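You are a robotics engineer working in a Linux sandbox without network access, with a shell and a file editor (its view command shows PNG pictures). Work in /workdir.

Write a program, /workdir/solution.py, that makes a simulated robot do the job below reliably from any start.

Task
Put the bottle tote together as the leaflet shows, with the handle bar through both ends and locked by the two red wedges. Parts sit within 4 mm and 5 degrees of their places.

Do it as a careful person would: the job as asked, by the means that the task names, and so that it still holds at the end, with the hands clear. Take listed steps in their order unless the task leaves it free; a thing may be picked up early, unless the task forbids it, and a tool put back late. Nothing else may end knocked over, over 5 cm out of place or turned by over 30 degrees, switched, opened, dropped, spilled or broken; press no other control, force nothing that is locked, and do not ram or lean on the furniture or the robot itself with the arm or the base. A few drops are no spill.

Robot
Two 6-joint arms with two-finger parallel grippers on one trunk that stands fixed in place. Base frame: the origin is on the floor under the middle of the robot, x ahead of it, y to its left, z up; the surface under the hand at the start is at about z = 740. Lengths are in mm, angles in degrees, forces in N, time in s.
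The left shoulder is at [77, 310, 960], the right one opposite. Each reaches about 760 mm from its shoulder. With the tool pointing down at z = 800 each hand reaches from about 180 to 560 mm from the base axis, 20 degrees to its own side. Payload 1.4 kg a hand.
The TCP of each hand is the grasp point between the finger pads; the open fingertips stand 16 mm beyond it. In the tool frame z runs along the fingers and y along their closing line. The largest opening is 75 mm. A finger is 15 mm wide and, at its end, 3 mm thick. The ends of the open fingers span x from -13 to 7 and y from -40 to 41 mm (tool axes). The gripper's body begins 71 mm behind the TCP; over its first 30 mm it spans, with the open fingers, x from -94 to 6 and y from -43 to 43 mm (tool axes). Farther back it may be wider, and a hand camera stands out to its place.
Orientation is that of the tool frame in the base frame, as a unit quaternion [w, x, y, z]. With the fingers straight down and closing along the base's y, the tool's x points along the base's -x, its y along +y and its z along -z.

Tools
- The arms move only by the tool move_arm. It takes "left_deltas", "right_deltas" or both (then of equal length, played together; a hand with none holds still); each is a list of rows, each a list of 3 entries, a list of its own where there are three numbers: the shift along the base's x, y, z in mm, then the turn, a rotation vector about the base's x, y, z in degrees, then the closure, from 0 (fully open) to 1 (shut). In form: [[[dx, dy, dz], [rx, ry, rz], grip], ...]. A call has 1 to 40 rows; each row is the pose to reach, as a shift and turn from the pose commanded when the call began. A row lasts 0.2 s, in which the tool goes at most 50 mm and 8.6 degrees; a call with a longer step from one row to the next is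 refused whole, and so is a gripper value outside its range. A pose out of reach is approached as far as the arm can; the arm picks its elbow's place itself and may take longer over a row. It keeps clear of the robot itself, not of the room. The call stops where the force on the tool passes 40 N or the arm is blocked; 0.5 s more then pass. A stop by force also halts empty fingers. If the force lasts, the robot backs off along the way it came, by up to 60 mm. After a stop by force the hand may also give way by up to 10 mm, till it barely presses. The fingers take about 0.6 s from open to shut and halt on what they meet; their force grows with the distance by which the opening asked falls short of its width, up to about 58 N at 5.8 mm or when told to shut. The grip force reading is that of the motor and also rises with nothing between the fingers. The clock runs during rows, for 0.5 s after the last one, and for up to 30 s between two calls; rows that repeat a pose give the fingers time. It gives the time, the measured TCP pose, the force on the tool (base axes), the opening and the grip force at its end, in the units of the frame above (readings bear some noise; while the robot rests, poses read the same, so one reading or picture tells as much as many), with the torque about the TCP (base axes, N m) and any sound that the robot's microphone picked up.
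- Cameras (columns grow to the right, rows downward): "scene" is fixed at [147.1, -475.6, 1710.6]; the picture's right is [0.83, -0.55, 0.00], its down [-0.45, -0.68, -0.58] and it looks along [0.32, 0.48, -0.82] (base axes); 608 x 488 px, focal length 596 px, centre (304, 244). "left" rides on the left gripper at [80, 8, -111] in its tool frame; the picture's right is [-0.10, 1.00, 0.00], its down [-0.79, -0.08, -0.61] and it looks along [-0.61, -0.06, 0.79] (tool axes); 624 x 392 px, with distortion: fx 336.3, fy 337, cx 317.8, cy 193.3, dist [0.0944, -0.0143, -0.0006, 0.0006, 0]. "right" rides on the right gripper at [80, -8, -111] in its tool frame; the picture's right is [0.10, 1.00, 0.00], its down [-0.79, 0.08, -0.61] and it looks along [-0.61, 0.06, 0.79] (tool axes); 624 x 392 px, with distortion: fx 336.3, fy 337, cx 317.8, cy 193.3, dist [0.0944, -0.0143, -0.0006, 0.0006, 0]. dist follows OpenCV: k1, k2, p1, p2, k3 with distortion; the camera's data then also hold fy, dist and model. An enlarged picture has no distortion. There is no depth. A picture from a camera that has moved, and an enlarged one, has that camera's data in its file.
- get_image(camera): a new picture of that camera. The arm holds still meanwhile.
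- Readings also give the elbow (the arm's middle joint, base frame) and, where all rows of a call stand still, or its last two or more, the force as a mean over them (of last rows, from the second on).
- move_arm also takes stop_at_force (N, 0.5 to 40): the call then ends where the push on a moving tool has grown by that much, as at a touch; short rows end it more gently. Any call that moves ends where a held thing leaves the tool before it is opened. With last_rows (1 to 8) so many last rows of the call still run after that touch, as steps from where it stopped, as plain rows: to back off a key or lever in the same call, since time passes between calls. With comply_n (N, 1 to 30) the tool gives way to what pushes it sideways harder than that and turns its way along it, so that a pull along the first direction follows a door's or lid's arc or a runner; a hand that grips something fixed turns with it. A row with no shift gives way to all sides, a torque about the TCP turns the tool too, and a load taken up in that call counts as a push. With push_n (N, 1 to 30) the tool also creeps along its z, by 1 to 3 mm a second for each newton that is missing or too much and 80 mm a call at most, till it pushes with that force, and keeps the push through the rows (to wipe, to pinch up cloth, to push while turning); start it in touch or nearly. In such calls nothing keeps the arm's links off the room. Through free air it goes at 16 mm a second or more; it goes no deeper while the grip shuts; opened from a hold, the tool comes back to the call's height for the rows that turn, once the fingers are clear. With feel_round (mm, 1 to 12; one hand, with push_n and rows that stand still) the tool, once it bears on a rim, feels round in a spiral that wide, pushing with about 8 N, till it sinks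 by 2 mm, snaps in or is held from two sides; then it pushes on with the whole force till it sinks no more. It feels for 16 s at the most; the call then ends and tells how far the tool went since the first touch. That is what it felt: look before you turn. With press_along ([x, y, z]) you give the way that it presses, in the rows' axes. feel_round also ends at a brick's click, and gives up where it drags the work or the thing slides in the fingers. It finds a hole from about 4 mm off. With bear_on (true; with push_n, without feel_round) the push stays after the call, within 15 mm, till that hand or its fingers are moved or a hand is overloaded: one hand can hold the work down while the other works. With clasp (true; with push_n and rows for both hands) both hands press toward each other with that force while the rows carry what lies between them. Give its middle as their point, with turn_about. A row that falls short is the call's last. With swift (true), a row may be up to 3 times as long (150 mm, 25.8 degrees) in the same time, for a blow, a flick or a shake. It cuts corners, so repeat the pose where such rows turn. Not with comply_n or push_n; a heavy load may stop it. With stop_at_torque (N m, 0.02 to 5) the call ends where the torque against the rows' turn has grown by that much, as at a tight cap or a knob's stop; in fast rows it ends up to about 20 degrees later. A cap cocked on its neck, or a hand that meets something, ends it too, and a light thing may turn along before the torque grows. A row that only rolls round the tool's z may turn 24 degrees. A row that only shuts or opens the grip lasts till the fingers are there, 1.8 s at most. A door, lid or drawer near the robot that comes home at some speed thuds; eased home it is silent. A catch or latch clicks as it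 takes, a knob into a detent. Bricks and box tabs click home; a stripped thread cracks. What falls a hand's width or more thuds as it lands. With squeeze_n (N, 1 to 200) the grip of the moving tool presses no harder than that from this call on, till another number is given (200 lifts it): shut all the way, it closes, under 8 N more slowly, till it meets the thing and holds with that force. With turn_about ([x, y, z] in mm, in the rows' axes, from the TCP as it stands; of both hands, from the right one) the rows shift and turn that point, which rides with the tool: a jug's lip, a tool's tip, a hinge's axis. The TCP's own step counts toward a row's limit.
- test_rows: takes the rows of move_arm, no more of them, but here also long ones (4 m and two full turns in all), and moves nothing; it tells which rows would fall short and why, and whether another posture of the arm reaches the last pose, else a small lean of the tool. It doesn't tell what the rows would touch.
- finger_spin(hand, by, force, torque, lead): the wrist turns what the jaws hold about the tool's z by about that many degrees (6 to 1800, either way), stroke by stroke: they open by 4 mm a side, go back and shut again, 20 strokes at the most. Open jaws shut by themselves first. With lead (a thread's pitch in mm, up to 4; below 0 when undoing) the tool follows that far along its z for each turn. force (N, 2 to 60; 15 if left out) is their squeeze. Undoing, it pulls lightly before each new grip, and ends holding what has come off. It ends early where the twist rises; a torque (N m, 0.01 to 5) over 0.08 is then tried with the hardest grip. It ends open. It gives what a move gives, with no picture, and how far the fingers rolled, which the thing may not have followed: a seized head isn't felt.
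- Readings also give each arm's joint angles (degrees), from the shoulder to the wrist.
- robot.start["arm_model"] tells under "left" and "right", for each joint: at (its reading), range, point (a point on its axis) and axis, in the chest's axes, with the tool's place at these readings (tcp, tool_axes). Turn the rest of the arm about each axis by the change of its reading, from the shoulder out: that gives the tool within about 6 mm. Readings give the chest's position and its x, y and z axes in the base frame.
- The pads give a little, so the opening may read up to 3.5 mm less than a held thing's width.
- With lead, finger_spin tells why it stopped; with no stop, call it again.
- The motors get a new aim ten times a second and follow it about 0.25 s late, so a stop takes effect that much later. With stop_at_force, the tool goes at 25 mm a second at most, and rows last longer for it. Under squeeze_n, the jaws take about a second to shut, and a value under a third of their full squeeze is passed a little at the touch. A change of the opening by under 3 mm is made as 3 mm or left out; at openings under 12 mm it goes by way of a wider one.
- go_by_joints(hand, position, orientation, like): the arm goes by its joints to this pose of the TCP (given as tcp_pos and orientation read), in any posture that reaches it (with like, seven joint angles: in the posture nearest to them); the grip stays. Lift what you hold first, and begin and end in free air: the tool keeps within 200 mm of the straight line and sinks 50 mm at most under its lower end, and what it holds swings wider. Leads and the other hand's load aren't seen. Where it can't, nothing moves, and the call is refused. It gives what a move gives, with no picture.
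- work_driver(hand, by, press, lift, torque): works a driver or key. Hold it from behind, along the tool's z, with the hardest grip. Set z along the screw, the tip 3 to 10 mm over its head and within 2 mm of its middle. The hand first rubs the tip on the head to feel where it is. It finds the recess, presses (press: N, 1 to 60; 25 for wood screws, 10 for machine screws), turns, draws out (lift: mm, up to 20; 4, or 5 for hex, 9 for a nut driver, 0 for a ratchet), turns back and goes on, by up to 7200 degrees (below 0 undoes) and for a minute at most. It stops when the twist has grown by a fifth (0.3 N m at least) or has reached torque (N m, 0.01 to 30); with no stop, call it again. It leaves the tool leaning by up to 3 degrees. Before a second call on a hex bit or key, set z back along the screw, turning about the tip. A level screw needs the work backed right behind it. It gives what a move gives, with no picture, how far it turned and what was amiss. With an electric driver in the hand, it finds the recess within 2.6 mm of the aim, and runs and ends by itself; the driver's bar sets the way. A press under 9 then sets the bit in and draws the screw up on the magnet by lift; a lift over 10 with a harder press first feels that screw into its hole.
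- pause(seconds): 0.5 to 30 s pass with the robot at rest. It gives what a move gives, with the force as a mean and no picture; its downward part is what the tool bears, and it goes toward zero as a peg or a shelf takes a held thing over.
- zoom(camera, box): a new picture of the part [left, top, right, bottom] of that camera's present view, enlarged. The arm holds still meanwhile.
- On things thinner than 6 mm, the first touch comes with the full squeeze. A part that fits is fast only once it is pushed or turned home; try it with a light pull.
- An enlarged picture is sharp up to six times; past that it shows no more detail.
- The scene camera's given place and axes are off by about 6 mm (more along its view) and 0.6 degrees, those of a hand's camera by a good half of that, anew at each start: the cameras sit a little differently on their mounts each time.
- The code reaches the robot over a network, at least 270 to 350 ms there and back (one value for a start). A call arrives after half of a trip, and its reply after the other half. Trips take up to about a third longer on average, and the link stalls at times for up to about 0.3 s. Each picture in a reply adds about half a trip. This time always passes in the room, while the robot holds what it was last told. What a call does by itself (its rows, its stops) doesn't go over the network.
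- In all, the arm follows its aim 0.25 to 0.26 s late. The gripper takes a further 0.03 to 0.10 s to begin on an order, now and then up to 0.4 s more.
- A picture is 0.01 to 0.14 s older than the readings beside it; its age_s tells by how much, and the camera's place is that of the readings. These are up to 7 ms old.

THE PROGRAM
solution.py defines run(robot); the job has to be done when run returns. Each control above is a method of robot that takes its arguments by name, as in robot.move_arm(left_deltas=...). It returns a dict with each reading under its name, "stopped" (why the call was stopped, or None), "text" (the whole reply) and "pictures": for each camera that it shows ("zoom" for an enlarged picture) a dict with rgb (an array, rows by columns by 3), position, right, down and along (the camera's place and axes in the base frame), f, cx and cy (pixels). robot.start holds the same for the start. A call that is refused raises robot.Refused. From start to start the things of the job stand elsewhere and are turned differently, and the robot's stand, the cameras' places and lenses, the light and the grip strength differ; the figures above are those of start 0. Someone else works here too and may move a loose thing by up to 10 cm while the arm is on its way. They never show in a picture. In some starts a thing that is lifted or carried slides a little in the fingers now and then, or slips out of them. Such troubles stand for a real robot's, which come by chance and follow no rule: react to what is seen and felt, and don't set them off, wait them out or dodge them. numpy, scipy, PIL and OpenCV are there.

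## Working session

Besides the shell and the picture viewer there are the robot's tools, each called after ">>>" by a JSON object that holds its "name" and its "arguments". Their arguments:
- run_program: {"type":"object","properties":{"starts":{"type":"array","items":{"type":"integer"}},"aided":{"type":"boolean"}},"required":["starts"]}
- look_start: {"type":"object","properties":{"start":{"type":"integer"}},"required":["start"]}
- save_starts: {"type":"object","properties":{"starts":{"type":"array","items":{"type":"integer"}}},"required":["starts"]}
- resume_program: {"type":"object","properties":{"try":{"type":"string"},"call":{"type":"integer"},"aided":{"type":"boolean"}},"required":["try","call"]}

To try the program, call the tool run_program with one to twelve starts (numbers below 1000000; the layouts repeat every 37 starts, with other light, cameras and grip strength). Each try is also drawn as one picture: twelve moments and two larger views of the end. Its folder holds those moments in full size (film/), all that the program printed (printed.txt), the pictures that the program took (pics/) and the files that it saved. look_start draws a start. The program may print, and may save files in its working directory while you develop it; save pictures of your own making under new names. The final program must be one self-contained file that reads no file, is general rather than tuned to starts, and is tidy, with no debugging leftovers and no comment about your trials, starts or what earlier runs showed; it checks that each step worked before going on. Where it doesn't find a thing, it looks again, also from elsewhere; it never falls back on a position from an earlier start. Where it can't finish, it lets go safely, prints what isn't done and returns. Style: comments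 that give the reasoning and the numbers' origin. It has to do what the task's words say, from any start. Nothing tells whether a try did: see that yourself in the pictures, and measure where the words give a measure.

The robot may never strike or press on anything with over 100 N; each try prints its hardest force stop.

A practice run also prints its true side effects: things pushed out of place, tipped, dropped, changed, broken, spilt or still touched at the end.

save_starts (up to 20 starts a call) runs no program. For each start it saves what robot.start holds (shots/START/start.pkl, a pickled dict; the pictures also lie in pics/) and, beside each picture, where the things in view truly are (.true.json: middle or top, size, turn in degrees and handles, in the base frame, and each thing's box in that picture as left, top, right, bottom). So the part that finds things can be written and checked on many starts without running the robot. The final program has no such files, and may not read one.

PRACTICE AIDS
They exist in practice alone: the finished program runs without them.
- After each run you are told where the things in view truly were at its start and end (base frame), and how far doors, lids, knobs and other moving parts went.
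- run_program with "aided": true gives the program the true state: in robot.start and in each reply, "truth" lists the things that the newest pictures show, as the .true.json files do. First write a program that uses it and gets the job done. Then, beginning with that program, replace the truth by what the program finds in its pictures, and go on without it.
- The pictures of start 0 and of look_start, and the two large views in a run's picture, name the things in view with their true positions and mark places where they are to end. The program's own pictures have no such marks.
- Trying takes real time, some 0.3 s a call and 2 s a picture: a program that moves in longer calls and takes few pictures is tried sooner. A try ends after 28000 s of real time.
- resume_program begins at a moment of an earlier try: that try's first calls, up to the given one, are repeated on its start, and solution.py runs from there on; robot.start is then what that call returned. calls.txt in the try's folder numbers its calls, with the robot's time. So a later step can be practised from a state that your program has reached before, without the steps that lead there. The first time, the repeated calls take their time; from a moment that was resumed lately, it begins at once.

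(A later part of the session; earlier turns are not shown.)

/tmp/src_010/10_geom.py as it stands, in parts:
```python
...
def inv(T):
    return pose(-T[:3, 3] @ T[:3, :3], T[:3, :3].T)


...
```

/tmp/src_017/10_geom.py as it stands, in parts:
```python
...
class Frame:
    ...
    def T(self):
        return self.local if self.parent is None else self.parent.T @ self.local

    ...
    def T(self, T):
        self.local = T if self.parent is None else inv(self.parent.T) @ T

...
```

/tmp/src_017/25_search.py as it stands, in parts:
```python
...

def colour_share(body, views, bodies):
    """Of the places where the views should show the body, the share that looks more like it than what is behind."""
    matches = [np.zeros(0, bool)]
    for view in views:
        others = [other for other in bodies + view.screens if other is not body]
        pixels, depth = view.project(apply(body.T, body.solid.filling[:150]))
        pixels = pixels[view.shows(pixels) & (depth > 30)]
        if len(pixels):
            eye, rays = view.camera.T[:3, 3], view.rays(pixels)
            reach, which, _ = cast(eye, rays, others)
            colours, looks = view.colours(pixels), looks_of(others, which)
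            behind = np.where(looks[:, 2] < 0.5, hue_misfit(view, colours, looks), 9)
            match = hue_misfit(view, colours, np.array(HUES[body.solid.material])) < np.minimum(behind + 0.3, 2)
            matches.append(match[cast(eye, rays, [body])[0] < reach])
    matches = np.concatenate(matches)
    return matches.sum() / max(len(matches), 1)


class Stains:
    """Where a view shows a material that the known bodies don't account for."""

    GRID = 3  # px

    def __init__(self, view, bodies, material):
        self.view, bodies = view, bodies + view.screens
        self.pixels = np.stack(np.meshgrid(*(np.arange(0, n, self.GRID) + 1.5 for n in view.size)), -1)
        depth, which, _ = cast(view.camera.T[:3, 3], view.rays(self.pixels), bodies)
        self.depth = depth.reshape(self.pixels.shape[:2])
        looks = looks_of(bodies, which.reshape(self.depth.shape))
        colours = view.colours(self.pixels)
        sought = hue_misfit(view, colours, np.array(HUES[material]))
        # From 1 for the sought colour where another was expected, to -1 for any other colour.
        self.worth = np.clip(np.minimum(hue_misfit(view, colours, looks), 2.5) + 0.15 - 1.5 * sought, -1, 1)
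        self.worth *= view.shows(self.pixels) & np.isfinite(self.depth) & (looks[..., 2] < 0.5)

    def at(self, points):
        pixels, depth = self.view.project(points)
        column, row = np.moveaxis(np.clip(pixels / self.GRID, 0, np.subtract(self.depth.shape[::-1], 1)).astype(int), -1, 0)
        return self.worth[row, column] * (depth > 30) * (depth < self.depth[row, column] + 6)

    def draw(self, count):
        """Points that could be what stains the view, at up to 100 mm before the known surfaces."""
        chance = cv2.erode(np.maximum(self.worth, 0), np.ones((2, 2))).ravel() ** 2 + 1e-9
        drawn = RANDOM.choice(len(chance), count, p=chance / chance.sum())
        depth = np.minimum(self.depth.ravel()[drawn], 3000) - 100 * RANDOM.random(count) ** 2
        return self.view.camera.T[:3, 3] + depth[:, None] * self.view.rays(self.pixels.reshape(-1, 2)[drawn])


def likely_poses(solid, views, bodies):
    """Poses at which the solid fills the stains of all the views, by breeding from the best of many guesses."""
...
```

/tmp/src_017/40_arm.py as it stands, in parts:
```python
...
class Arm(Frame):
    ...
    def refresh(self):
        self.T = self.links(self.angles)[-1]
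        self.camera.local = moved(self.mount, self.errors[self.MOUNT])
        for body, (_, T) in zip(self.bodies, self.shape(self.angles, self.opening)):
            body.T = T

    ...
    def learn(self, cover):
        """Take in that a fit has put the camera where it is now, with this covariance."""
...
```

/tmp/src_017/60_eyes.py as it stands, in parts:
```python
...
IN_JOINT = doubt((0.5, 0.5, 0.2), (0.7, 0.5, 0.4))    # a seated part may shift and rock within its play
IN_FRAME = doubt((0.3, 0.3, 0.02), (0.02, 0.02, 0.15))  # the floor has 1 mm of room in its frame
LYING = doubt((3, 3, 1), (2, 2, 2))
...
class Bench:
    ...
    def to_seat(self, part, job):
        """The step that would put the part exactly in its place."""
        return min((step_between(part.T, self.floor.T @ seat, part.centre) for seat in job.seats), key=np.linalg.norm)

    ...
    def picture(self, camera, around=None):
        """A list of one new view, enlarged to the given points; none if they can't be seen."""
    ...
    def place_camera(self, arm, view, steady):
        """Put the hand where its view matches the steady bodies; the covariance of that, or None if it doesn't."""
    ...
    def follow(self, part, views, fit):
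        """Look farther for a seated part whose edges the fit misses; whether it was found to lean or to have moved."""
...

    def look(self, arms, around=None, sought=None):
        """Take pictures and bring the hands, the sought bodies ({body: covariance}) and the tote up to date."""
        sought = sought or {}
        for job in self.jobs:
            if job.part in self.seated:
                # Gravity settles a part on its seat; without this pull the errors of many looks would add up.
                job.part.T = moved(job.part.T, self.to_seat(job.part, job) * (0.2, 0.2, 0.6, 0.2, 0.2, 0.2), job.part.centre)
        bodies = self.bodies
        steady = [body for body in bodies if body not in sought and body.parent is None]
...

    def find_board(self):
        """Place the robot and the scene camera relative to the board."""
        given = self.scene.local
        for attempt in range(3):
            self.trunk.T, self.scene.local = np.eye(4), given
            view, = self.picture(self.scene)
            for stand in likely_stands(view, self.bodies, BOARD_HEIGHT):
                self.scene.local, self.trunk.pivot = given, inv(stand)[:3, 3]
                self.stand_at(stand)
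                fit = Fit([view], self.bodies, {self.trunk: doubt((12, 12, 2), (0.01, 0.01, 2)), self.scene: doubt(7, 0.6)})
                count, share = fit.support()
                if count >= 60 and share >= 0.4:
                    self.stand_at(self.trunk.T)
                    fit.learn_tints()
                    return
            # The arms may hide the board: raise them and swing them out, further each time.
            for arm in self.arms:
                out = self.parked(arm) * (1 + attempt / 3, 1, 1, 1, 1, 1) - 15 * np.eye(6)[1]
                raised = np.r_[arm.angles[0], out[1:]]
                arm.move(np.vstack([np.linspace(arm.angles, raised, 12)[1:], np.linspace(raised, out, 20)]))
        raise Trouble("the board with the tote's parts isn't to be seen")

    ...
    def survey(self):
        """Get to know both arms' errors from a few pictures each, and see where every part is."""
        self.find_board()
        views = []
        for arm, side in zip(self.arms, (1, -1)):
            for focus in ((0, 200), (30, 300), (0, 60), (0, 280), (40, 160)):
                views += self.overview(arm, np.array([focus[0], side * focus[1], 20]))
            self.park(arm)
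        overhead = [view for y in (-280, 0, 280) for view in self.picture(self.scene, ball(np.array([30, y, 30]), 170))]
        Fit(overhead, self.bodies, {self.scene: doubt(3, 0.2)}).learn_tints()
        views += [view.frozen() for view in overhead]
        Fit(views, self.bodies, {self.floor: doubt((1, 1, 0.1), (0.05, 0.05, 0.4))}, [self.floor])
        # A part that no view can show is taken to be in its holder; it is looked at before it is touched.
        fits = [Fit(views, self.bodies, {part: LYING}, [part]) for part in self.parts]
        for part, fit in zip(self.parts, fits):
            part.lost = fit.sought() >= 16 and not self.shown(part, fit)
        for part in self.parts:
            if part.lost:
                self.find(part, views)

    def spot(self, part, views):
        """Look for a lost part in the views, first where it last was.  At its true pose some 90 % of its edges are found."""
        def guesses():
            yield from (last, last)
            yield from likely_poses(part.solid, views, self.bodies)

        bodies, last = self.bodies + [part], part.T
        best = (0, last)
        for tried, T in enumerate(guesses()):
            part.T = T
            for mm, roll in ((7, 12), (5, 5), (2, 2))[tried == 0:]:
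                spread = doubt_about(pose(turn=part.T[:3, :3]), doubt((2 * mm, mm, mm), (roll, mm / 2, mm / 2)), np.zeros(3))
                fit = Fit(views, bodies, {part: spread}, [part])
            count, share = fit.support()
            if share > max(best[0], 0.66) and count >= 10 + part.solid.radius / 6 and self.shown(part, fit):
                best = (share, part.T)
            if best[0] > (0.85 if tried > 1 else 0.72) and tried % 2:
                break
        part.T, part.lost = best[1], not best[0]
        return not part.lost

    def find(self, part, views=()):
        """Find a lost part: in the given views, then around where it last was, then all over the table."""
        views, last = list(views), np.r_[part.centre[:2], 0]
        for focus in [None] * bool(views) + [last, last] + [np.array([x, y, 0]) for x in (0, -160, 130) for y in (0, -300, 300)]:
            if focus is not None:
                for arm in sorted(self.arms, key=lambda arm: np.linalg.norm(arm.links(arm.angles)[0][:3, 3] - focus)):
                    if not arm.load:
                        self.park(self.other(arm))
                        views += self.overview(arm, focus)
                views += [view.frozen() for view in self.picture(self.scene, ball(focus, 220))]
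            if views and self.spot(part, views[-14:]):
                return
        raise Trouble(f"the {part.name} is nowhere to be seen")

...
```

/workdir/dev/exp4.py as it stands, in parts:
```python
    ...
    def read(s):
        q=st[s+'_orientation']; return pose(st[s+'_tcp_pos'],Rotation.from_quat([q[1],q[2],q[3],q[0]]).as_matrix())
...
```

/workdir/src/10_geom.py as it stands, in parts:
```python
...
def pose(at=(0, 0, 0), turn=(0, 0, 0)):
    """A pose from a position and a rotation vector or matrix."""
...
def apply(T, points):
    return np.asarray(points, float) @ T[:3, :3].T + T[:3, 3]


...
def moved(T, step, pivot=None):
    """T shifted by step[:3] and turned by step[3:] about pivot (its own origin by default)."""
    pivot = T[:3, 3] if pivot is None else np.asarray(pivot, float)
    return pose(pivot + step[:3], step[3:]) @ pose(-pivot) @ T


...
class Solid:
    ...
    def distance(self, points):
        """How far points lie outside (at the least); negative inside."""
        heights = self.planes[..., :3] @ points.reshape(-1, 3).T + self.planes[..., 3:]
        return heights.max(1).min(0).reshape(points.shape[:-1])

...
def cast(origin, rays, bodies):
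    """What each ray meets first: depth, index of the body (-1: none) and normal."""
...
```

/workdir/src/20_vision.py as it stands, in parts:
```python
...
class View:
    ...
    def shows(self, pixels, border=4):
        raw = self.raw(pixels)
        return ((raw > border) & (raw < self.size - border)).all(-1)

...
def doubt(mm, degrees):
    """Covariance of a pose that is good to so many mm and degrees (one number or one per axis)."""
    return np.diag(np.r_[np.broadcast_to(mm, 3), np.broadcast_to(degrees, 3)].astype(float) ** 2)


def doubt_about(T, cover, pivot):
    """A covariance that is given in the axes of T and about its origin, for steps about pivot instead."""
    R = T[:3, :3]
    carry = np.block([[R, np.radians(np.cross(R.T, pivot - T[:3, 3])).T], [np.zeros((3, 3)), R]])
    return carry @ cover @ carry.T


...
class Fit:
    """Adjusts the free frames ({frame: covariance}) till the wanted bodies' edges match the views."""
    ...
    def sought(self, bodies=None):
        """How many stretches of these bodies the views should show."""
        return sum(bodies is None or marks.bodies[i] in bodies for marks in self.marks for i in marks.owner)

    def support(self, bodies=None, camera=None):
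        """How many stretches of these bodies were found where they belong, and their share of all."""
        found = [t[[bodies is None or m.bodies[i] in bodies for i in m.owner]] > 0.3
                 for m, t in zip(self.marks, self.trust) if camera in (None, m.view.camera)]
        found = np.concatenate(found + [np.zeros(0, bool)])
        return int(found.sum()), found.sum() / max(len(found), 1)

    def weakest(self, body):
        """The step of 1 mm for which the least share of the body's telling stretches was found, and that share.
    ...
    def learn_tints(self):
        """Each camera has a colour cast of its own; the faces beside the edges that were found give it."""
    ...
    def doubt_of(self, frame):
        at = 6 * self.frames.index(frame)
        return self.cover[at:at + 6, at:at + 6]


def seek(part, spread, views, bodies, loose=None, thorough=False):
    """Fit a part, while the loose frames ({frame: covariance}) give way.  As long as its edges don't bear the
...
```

```bash
cd /workdir && python3 - <<'E'
p='src/60_eyes.py'; s=open(p).read()
a=s.index('    def look(self'); b=s.index('    def find_board')
s=s[:a]+'''    def look(self, arms, around=None, part=None, spread=None, thorough=False):
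        """Take pictures and bring the hands, the tote and a sought part (with its covariance) up to date."""
        for job in self.jobs:
            if job.part in self.seated:
                # Gravity settles a part on its seat; without this pull the errors of many looks would add up.
                pull = self.to_seat(job.part, job) * (0.2, 0.2, 0.6, 0.2, 0.2, 0.2)
                job.part.T = moved(job.part.T, pull, job.part.centre)
        bodies = self.bodies
        steady = [body for body in bodies if body is not part and body.parent is None]
        expected = {arm: arm.local for arm in arms}
        views, free, placed, sure = [], {}, {}, []
        for arm in arms:
            own = self.picture(arm.camera, around) if around is not None else []
            if not own or not arm.sighted and own[0].f > 1.3 * arm.camera.whole.f:
                own = self.picture(arm.camera) + own
            cover = self.place_camera(arm, own[0], steady)
            free[arm] = arm.doubt()
            placed[arm] = free[arm] if cover is None else 4 * cover
            sure += [arm] * (cover is not None)
            views += own
        if around is not None:
            eye = self.scene.T[:3, 3]
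            if (cast(eye, around - eye, self.robot_bodies)[0] > 1).mean() > 0.4:
                views += self.picture(self.scene, around)
                free[self.scene] = doubt(0.3, 0.02)
        if self.seated:
            free.update({self.floor: IN_FRAME, **{other: IN_JOINT for other in self.seated}})
        if part:
            seek(part, spread, views, bodies, placed, thorough)
            free[part] = spread
        wanted = steady + [part]
        fit = Fit(views, bodies, free, wanted, search=False, expected=expected)
        if sure and any([self.follow(other, views, fit) for other in self.seated if other is not part]):
            fit = Fit(views, bodies, free, wanted, search=False, expected=expected)
        fit.learn_tints()
        for arm in arms:
            if arm in sure or part and self.shown(part, fit):
                arm.learn(fit.doubt_of(arm))
            else:
                arm.refresh()
        if sure:
            for other in self.parts:
                # It should be in plain view and isn't there: it has been knocked or moved.
                other.lost |= other in steady and fit.sought([other]) >= 30 and fit.support([other])[1] < 0.25
        return fit

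    def shown(self, part, fit):
        """Whether the fit's pictures bear out that the part is where it is believed to be, and it has room there."""
        count, share = fit.support([part])
        inside = apply(part.T, part.solid.filling[:200])
        overlap = sum((body.solid.distance(apply(inv(body.T), inside)) < -1).mean() for body in fit.bodies if body is not part)
        return count >= 6 and share >= 0.6 and overlap < 0.2

'''+s[b:]
s=s.replace('''        fits = [Fit(views, self.bodies, {part: LYING}, [part]) for part in self.parts]
        for part, fit in zip(self.parts, fits):
            part.lost = fit.sought() >= 16 and not self.shown(part, fit)
''','''        fits = [Fit(views, self.bodies, {part: LYING}, [part]) for part in self.parts]
        for part, fit in zip(self.parts, fits):
            part.lost = fit.sought() >= 16 and not (self.shown(part, fit) and fit.weakest(part)[1] > 0.5)
''')
a=s.index('    def spot(self'); b=s.index('    def find(self')
s=s[:a]+'''    def spot(self, part, views):
        """Look for a lost part in the views: where it last was, else where its colour shows."""
        def guesses():
            yield [last]
            yield likely_poses(part.solid, views, self.bodies)

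        def along(T, mm, roll):
            return doubt_about(pose(turn=T[:3, :3]), doubt((2 * mm, mm, mm), (roll, mm / 2, mm / 2)), np.zeros(3))

        bodies, last = self.bodies + [part], part.T
        for poses in guesses():
            rough = []
            for part.T in poses:
                for mm, roll in ((7, 12), (5, 5), (2, 2))[part.T is last:]:
                    fit = Fit(views, bodies, {part: along(part.T, mm, roll)}, [part])
                rough.append((2 * fit.support()[0] - fit.sought(), len(rough), part.T))
            fits = []
            for _, _, part.T in sorted(rough, reverse=True)[:3]:
                fit = seek(part, along(part.T, 2, 2), views, bodies, thorough=True)
                count, share = fit.support()
                # At a part's true pose some 90 % of its edges are found.
                if share > 0.72 and count >= 10 + part.solid.radius / 6 and self.shown(part, fit):
                    fits.append(fit)
            if fits:
                part.T, part.lost = max(fits, key=lambda fit: fit.score).pose, False
                return True
        part.T = last
        return False

'''+s[b:]
open(p,'w').write(s)

p='src/25_search.py'; s=open(p).read()
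a=s.index('def colour_share'); b=s.index('class Stains')
open('dev/colour.py','w').write(s[a:b])
s=s[:a]+s[b:]
open(p,'w').write(s)
E
grep -n "look(" src/*.py; grep -n "colour_share" dev/*.py | cut -c1-80
```

```text
src/60_eyes.py:116:    def look(self, arms, around=None, part=None, spread=None, thorough=False):
src/60_eyes.py:209:        fit = self.look([arm])
src/70_work.py:77:        if not self.shown(part, self.look(arms, around, {part: spread})):
src/70_work.py:79:            if not self.shown(part, self.look(arms, around, {part: 9 * spread})):
src/70_work.py:168:        fit = self.look(insertion.arms, insertion.around(0), {part: doubt((1.5, 1.5, 1 + way.stop), 2)})
src/70_work.py:261:            fit = assembly.look(self.arms, self.around(self.left), {self.part: assembly.in_fingers(self.arm, scale)})
dev/colour.py:1:def colour_share(body, views, bodies):
dev/log.py:105:        text += f" | {part.name} {n}/{share:.2f} c{colour_share(p
dev/t15.py:9:        print(part.name,fit.support([part]),colour_share(part,views
dev/t30.py:32:        L['stats']=dict(err=err,off=off,count=f.support([part])[0]
dev/t32.py:16:    if err>3: print(r,L['k'],part.name,kind,step.round(),'err %.1f
```

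```bash
cd /workdir && ls src dev && wc -l src/*.py && cat src/60_eyes.py
```

```text
dev:
build.sh
calib0.pkl
calib0.py
calib1.pkl
camdata.py
colour.py
dims.py
draw.py
errfit.py
exp1.py
exp2.py
exp3.py
exp4.py
exp5.py
fake.py
hand1.pkl
harvest.py
jumps.py
kin.py
lagfit.py
lags.py
lib.py
log.py
looks.py
mont.py
rectify.py
replay.py
resume.sh
s2.sh
show.sh
src_017
summ.py
survey_only.py
t1.py
t10.py
t11.py
t12.py
t13.py
t14.py
t15.py
t16.py
t17.py
t18.py
t19.py
t2.py
t20.py
t21.py
t22.py
t23.py
t24.py
t25.py
t26.py
t27.py
t28.py
t29.py
t3.py
t30.py
t31.py
t32.py
t4.py
t5.py
t6.py
t7.py
t8.py
t9.py
views.py

src:
10_geom.py
15_kit.py
20_vision.py
25_search.py
30_kin.py
40_arm.py
45_jobs.py
50_plan.py
60_eyes.py
70_work.py
   241 src/10_geom.py
    55 src/15_kit.py
   362 src/20_vision.py
    94 src/25_search.py
    74 src/30_kin.py
   176 src/40_arm.py
   115 src/45_jobs.py
   355 src/50_plan.py
   313 src/60_eyes.py
   368 src/70_work.py
  2153 total
# ---------------------------------------------------------------------------
# What the robot knows of its bench, and how it keeps that true.
# ---------------------------------------------------------------------------

BOARD_HEIGHT = 755                                    # the table's 740 mm and the board's 15
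PARKED = np.array([62, 0, 0, 80, 0, 0.0])             # of the left arm: swung out beside the table
IN_FINGERS = doubt((2.5, 1, 2.5), (1, 2.5, 1))        # in tool axes: the pads fix a part in three ways only
IN_JOINT = doubt((0.5, 0.5, 0.2), (0.7, 0.5, 0.4))    # a seated part may shift and rock within its play
IN_FRAME = doubt((0.3, 0.3, 0.02), (0.02, 0.02, 0.15))  # the floor has 1 mm of room in its frame
LYING = doubt((3, 3, 1), (2, 2, 2))


def ball(centre, radius):
    return centre + radius * np.vstack([np.eye(3), -np.eye(3)])


class Bench:
    def __init__(self, robot):
        self.robot = robot
        self.floor = Body("floor", FLOOR)
        self.fixtures = [self.floor] + [Body("fixture", solid) for solid in (BOARD, HOLDERS, TABLE, PROPS)]
        self.parts = [Body(name, solid, T) for name, (solid, T) in STORED.items()]
        self.jobs = leaflet()
        self.trunk = Body("trunk", TRUNK)
        self.arms = [Arm(robot, side, self.trunk.T) for side in SHOULDERS]
        self.robot_bodies = [self.trunk] + self.arms[0].bodies + self.arms[1].bodies
        picture = robot.start["pictures"]["scene"]
        self.scene = Camera("scene", placement(picture), self.trunk, picture)

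    @property
    def bodies(self):
        return self.fixtures + [part for part in self.parts if not part.lost]

    @property
    def seated(self):
        return [job.part for job in self.jobs if job.part and not job.part.lost]

    def to_seat(self, part, job):
        """The step that would put the part exactly in its place."""
        return min((step_between(part.T, self.floor.T @ seat, part.centre) for seat in job.seats), key=np.linalg.norm)

    def other(self, arm):
        return self.arms[arm is self.arms[0]]

    def obstacles(self, without=None, arm=None):
        """All that stands on the bench; for an arm that is to move, also the other arm and its load."""
        bodies = [self.trunk] + [body for body in self.bodies if body is not without and body.parent is None]
        if arm:
            other = self.other(arm)
            bodies += other.bodies + [other.load] * (other.load not in (None, without))
        return Obstacles([(body.solid, body.T) for body in bodies])

    # -- moving about ---------------------------------------------------------

    def travel(self, arm, angles, opening=None, margin=Route.MARGIN):
        if leeway(angles) <= 0:
            raise Trouble(f"the {arm.side} arm can't reach there")
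        widest = arm.opening if arm.load or opening is None else max(opening, arm.opening)
        obstacles = self.obstacles(arm=arm)
        for share in (1, 0.7, 0.45):
            rows = Route(arm, angles, widest, obstacles, share * margin).rows()
            if rows:
                arm.lag = np.zeros(6)
                return arm.move(rows, opening, rest=2)
        raise Trouble(f"there is no free way for the {arm.side} arm")

    def parked(self, arm):
        return PARKED * (1 if arm.side == "left" else -1, 1, 1, 1, 1, 1)

    def park(self, arm):
        if not arm.load and np.abs(arm.angles - self.parked(arm)).max() > 5:
            self.travel(arm, self.parked(arm), margin=35)

    # -- looking --------------------------------------------------------------

    def picture(self, camera, around=None):
        """A list of one new view, enlarged to the given points; none if they can't be seen."""
        if around is None:
            picture = self.robot.get_image(camera=camera.name)["pictures"][camera.name]
        else:
            window = camera.window(around)
            if window is None:
                return []
            picture = self.robot.zoom(camera=camera.name, box=window)["pictures"]["zoom"]
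        return [View(camera, picture, self.robot_bodies)]

    def place_camera(self, arm, view, steady):
        """Put the hand where its view matches the steady bodies; the covariance of that, or None if it doesn't."""
        start, best = arm.local, (0, arm.local, None, 0)
        for wider in (0, 1.5, 3.5):
            arm.local = start
            fit = Fit([view], self.bodies, {arm: arm.doubt() + doubt(1.6 * wider, 0.4 * wider)}, steady)
            count, share = fit.support()
            # A wide search finds chance matches too, so it has to do much better.
            if count >= max(1.15 * best[0], 40 if wider else 20) and share >= (0.55 if wider else 0.35):
                best = (count, arm.local, fit.cover, wider)
            if share > 0.7 or fit.sought() < 50:
                break
        _, arm.local, cover, wider = best
        arm.distrust(wider)
        return cover

    def follow(self, part, views, fit):
        """Look farther for a seated part whose edges the fit misses; whether it was found to lean or to have moved."""
        count, share = fit.support([part])
        if share > 0.6 or fit.sought([part]) < 20:
            return False
        before = part.T
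        spread = doubt_about(part.T, doubt((1.5, 1.5, 0.8), (5, 0.7, 1)), part.centre)
        found, share = Fit(views, fit.bodies, {part: spread}, [part]).support()
        if found > 1.25 * count + 5 and share > 0.6:
            return True
        part.T = before
        return False

    def look(self, arms, around=None, part=None, spread=None, thorough=False):
        """Take pictures and bring the hands, the tote and a sought part (with its covariance) up to date."""
        for job in self.jobs:
            if job.part in self.seated:
                # Gravity settles a part on its seat; without this pull the errors of many looks would add up.
                pull = self.to_seat(job.part, job) * (0.2, 0.2, 0.6, 0.2, 0.2, 0.2)
                job.part.T = moved(job.part.T, pull, job.part.centre)
        bodies = self.bodies
        steady = [body for body in bodies if body is not part and body.parent is None]
        expected = {arm: arm.local for arm in arms}
        views, free, placed, sure = [], {}, {}, []
        for arm in arms:
            own = self.picture(arm.camera, around) if around is not None else []
            if not own or not arm.sighted and own[0].f > 1.3 * arm.camera.whole.f:
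                own = self.picture(arm.camera) + own
            cover = self.place_camera(arm, own[0], steady)
            free[arm] = arm.doubt()
            placed[arm] = free[arm] if cover is None else 4 * cover
            sure += [arm] * (cover is not None)
            views += own
        if around is not None:
            eye = self.scene.T[:3, 3]
            if (cast(eye, around - eye, self.robot_bodies)[0] > 1).mean() > 0.4:
                views += self.picture(self.scene, around)
                free[self.scene] = doubt(0.3, 0.02)
        if self.seated:
            free.update({self.floor: IN_FRAME, **{other: IN_JOINT for other in self.seated}})
        if part:
            seek(part, spread, views, bodies, placed, thorough)
            free[part] = spread
        wanted = steady + [part]
        fit = Fit(views, bodies, free, wanted, search=False, expected=expected)
        if sure and any([self.follow(other, views, fit) for other in self.seated if other is not part]):
            fit = Fit(views, bodies, free, wanted, search=False, expected=expected)
        fit.learn_tints()
        for arm in arms:
            if arm in sure or part and self.shown(part, fit):
                arm.learn(fit.doubt_of(arm))
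            else:
                arm.refresh()
        if sure:
            for other in self.parts:
                # It should be in plain view and isn't there: it has been knocked or moved.
                other.lost |= other in steady and fit.sought([other]) >= 30 and fit.support([other])[1] < 0.25
        return fit

    def shown(self, part, fit):
        """Whether the fit's pictures bear out that the part is where it is believed to be, and it has room there."""
        count, share = fit.support([part])
        inside = apply(part.T, part.solid.filling[:200])
        overlap = sum((body.solid.distance(apply(inv(body.T), inside)) < -1).mean() for body in fit.bodies if body is not part)
        return count >= 6 and share >= 0.6 and overlap < 0.2

    def find_board(self):
        """Place the robot and the scene camera relative to the board."""
        given = self.scene.local
        for attempt in range(3):
            self.trunk.T, self.scene.local = np.eye(4), given
            view, = self.picture(self.scene)
            for stand in likely_stands(view, self.bodies, BOARD_HEIGHT):
                self.scene.local, self.trunk.pivot = given, inv(stand)[:3, 3]
                self.stand_at(stand)
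                fit = Fit([view], self.bodies, {self.trunk: doubt((12, 12, 2), (0.01, 0.01, 2)), self.scene: doubt(7, 0.6)})
                count, share = fit.support()
                if count >= 60 and share >= 0.4:
                    self.stand_at(self.trunk.T)
                    fit.learn_tints()
                    return
            # The arms may hide the board: raise them and swing them out, further each time.
            for arm in self.arms:
                out = self.parked(arm) * (1 + attempt / 3, 1, 1, 1, 1, 1) - 15 * np.eye(6)[1]
                raised = np.r_[arm.angles[0], out[1:]]
                arm.move(np.vstack([np.linspace(arm.angles, raised, 12)[1:], np.linspace(raised, out, 20)]))
        raise Trouble("the board with the tote's parts isn't to be seen")

    def stand_at(self, T):
        self.trunk.T = T
        for arm in self.arms:
            arm.stand = T
            arm.refresh()

    def overview(self, arm, focus):
        """A picture from well above the focus, from where the arm's errors are least known; a list of one or none."""
        obstacles, choices = self.obstacles(arm=arm), []
        for angles in vantages(arm, focus, (300, 380), steepest=0.6)[:40]:
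            with arm.imagined_at(angles):
                news = np.linalg.slogdet(arm.doubt())[1]
                high = arm.T[2, 3] > 130  # above whatever may lie about
            if high and obstacles.gap(arm.shape(angles, WIDE_OPEN), 50) >= 50:
                choices.append((np.linalg.norm((angles - arm.angles) * Arm.LEVERS) / 400 - news, len(choices), angles))
        if not choices:
            return []
        self.travel(arm, min(choices)[2], WIDE_OPEN, margin=45)
        fit = self.look([arm])
        return [fit.views[0].frozen()] if arm.sighted else []

    def survey(self):
        """Get to know both arms' errors from a few pictures each, and see where every part is."""
        self.find_board()
        views = []
        for arm, side in zip(self.arms, (1, -1)):
            for focus in ((0, 200), (30, 300), (0, 60), (0, 280), (40, 160)):
                views += self.overview(arm, np.array([focus[0], side * focus[1], 20]))
            self.park(arm)
        overhead = [view for y in (-280, 0, 280) for view in self.picture(self.scene, ball(np.array([30, y, 30]), 170))]
        Fit(overhead, self.bodies, {self.scene: doubt(3, 0.2)}).learn_tints()
        views += [view.frozen() for view in overhead]
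        Fit(views, self.bodies, {self.floor: doubt((1, 1, 0.1), (0.05, 0.05, 0.4))}, [self.floor])
        # A part that no view can show is taken to be in its holder; it is looked at before it is touched.
        fits = [Fit(views, self.bodies, {part: LYING}, [part]) for part in self.parts]
        for part, fit in zip(self.parts, fits):
            part.lost = fit.sought() >= 16 and not (self.shown(part, fit) and fit.weakest(part)[1] > 0.5)
        for part in self.parts:
            if part.lost:
                self.find(part, views)

    def spot(self, part, views):
        """Look for a lost part in the views: where it last was, else where its colour shows."""
        def guesses():
            yield [last]
            yield likely_poses(part.solid, views, self.bodies)

        def along(T, mm, roll):
            return doubt_about(pose(turn=T[:3, :3]), doubt((2 * mm, mm, mm), (roll, mm / 2, mm / 2)), np.zeros(3))

        bodies, last = self.bodies + [part], part.T
        for poses in guesses():
            rough = []
            for part.T in poses:
                for mm, roll in ((7, 12), (5, 5), (2, 2))[part.T is last:]:
                    fit = Fit(views, bodies, {part: along(part.T, mm, roll)}, [part])
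                rough.append((2 * fit.support()[0] - fit.sought(), len(rough), part.T))
            fits = []
            for _, _, part.T in sorted(rough, reverse=True)[:3]:
                fit = seek(part, along(part.T, 2, 2), views, bodies, thorough=True)
                count, share = fit.support()
                # At a part's true pose some 90 % of its edges are found.
                if share > 0.72 and count >= 10 + part.solid.radius / 6 and self.shown(part, fit):
                    fits.append(fit)
            if fits:
                part.T, part.lost = max(fits, key=lambda fit: fit.score).pose, False
                return True
        part.T = last
        return False

    def find(self, part, views=()):
        """Find a lost part: in the given views, then around where it last was, then all over the table."""
        views, last = list(views), np.r_[part.centre[:2], 0]
        for focus in [None] * bool(views) + [last, last] + [np.array([x, y, 0]) for x in (0, -160, 130) for y in (0, -300, 300)]:
            if focus is not None:
                for arm in sorted(self.arms, key=lambda arm: np.linalg.norm(arm.links(arm.angles)[0][:3, 3] - focus)):
                    if not arm.load:
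                        self.park(self.other(arm))
                        views += self.overview(arm, focus)
                views += [view.frozen() for view in self.picture(self.scene, ball(focus, 220))]
            if views and self.spot(part, views[-14:]):
                return
        raise Trouble(f"the {part.name} is nowhere to be seen")

    def post_watcher(self, worker, sweep, angles, focus, mates):
        """Put the free hand where its camera adds the most to what the others see of the worker's load and its mates.

        sweep: the joint angles through which the worker will go; angles: those at which it matters."""
        watcher, part = self.other(worker), worker.load
        sweep = Obstacles([placed for row in sweep for placed in worker.shape(row, WIDE_OPEN / 2)
                           + [(part.solid, worker.links(row)[-1] @ part.local)]])
        frames = [watcher.camera, worker.camera, part, *mates]
        weights = np.r_[np.zeros(12), np.tile(np.diag(doubt(1, 1.3)), 1 + len(mates))]  # a degree is 1.3 mm at a joint

        def news(camera):
            """About every 25 mm of a clear edge is a measurement to 0.2 mm, or to half a pixel of the enlargement."""
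            view = copy.copy(camera.whole)
            view.screens = self.robot_bodies
            marks = Marks(view, self.bodies, self.bodies)
            slopes = marks.slopes(frames) / marks.scale[:, None]
            worth = (np.linalg.norm(marks.span, axis=1) / marks.scale / 25 * np.where(marks.alike, 0.25, 1)
                     * (np.linalg.norm(marks.point - focus, axis=1) < 170) / (0.2 ** 2 + (0.22 / marks.scale) ** 2))
            return slopes.T * worth @ slopes

        obstacles, choices = self.obstacles(), []
        with worker.imagined_at(angles):
            known = inv(block_diag(doubt(2, 0.4), doubt(2, 0.4), doubt(2, 2), *[IN_JOINT] * len(mates))) + news(worker.camera)
            for row in vantages(watcher, focus, (230, 300, 400)):
                shape = watcher.shape(row, WIDE_OPEN)
                if len(choices) < 70 and sweep.gap(shape, 35) >= 35 and obstacles.gap(shape, 30) >= 30:
                    with watcher.imagined_at(row):
                        left = np.diag(inv(known + news(watcher.camera) + news(self.scene))) @ weights
                    choices.append((left, len(choices), row))
        for _, _, row in sorted(choices)[:3]:
            try:
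                self.travel(watcher, row, WIDE_OPEN, margin=28)
                return [watcher]
            except Trouble:
                continue
        self.park(watcher)
        return []
```

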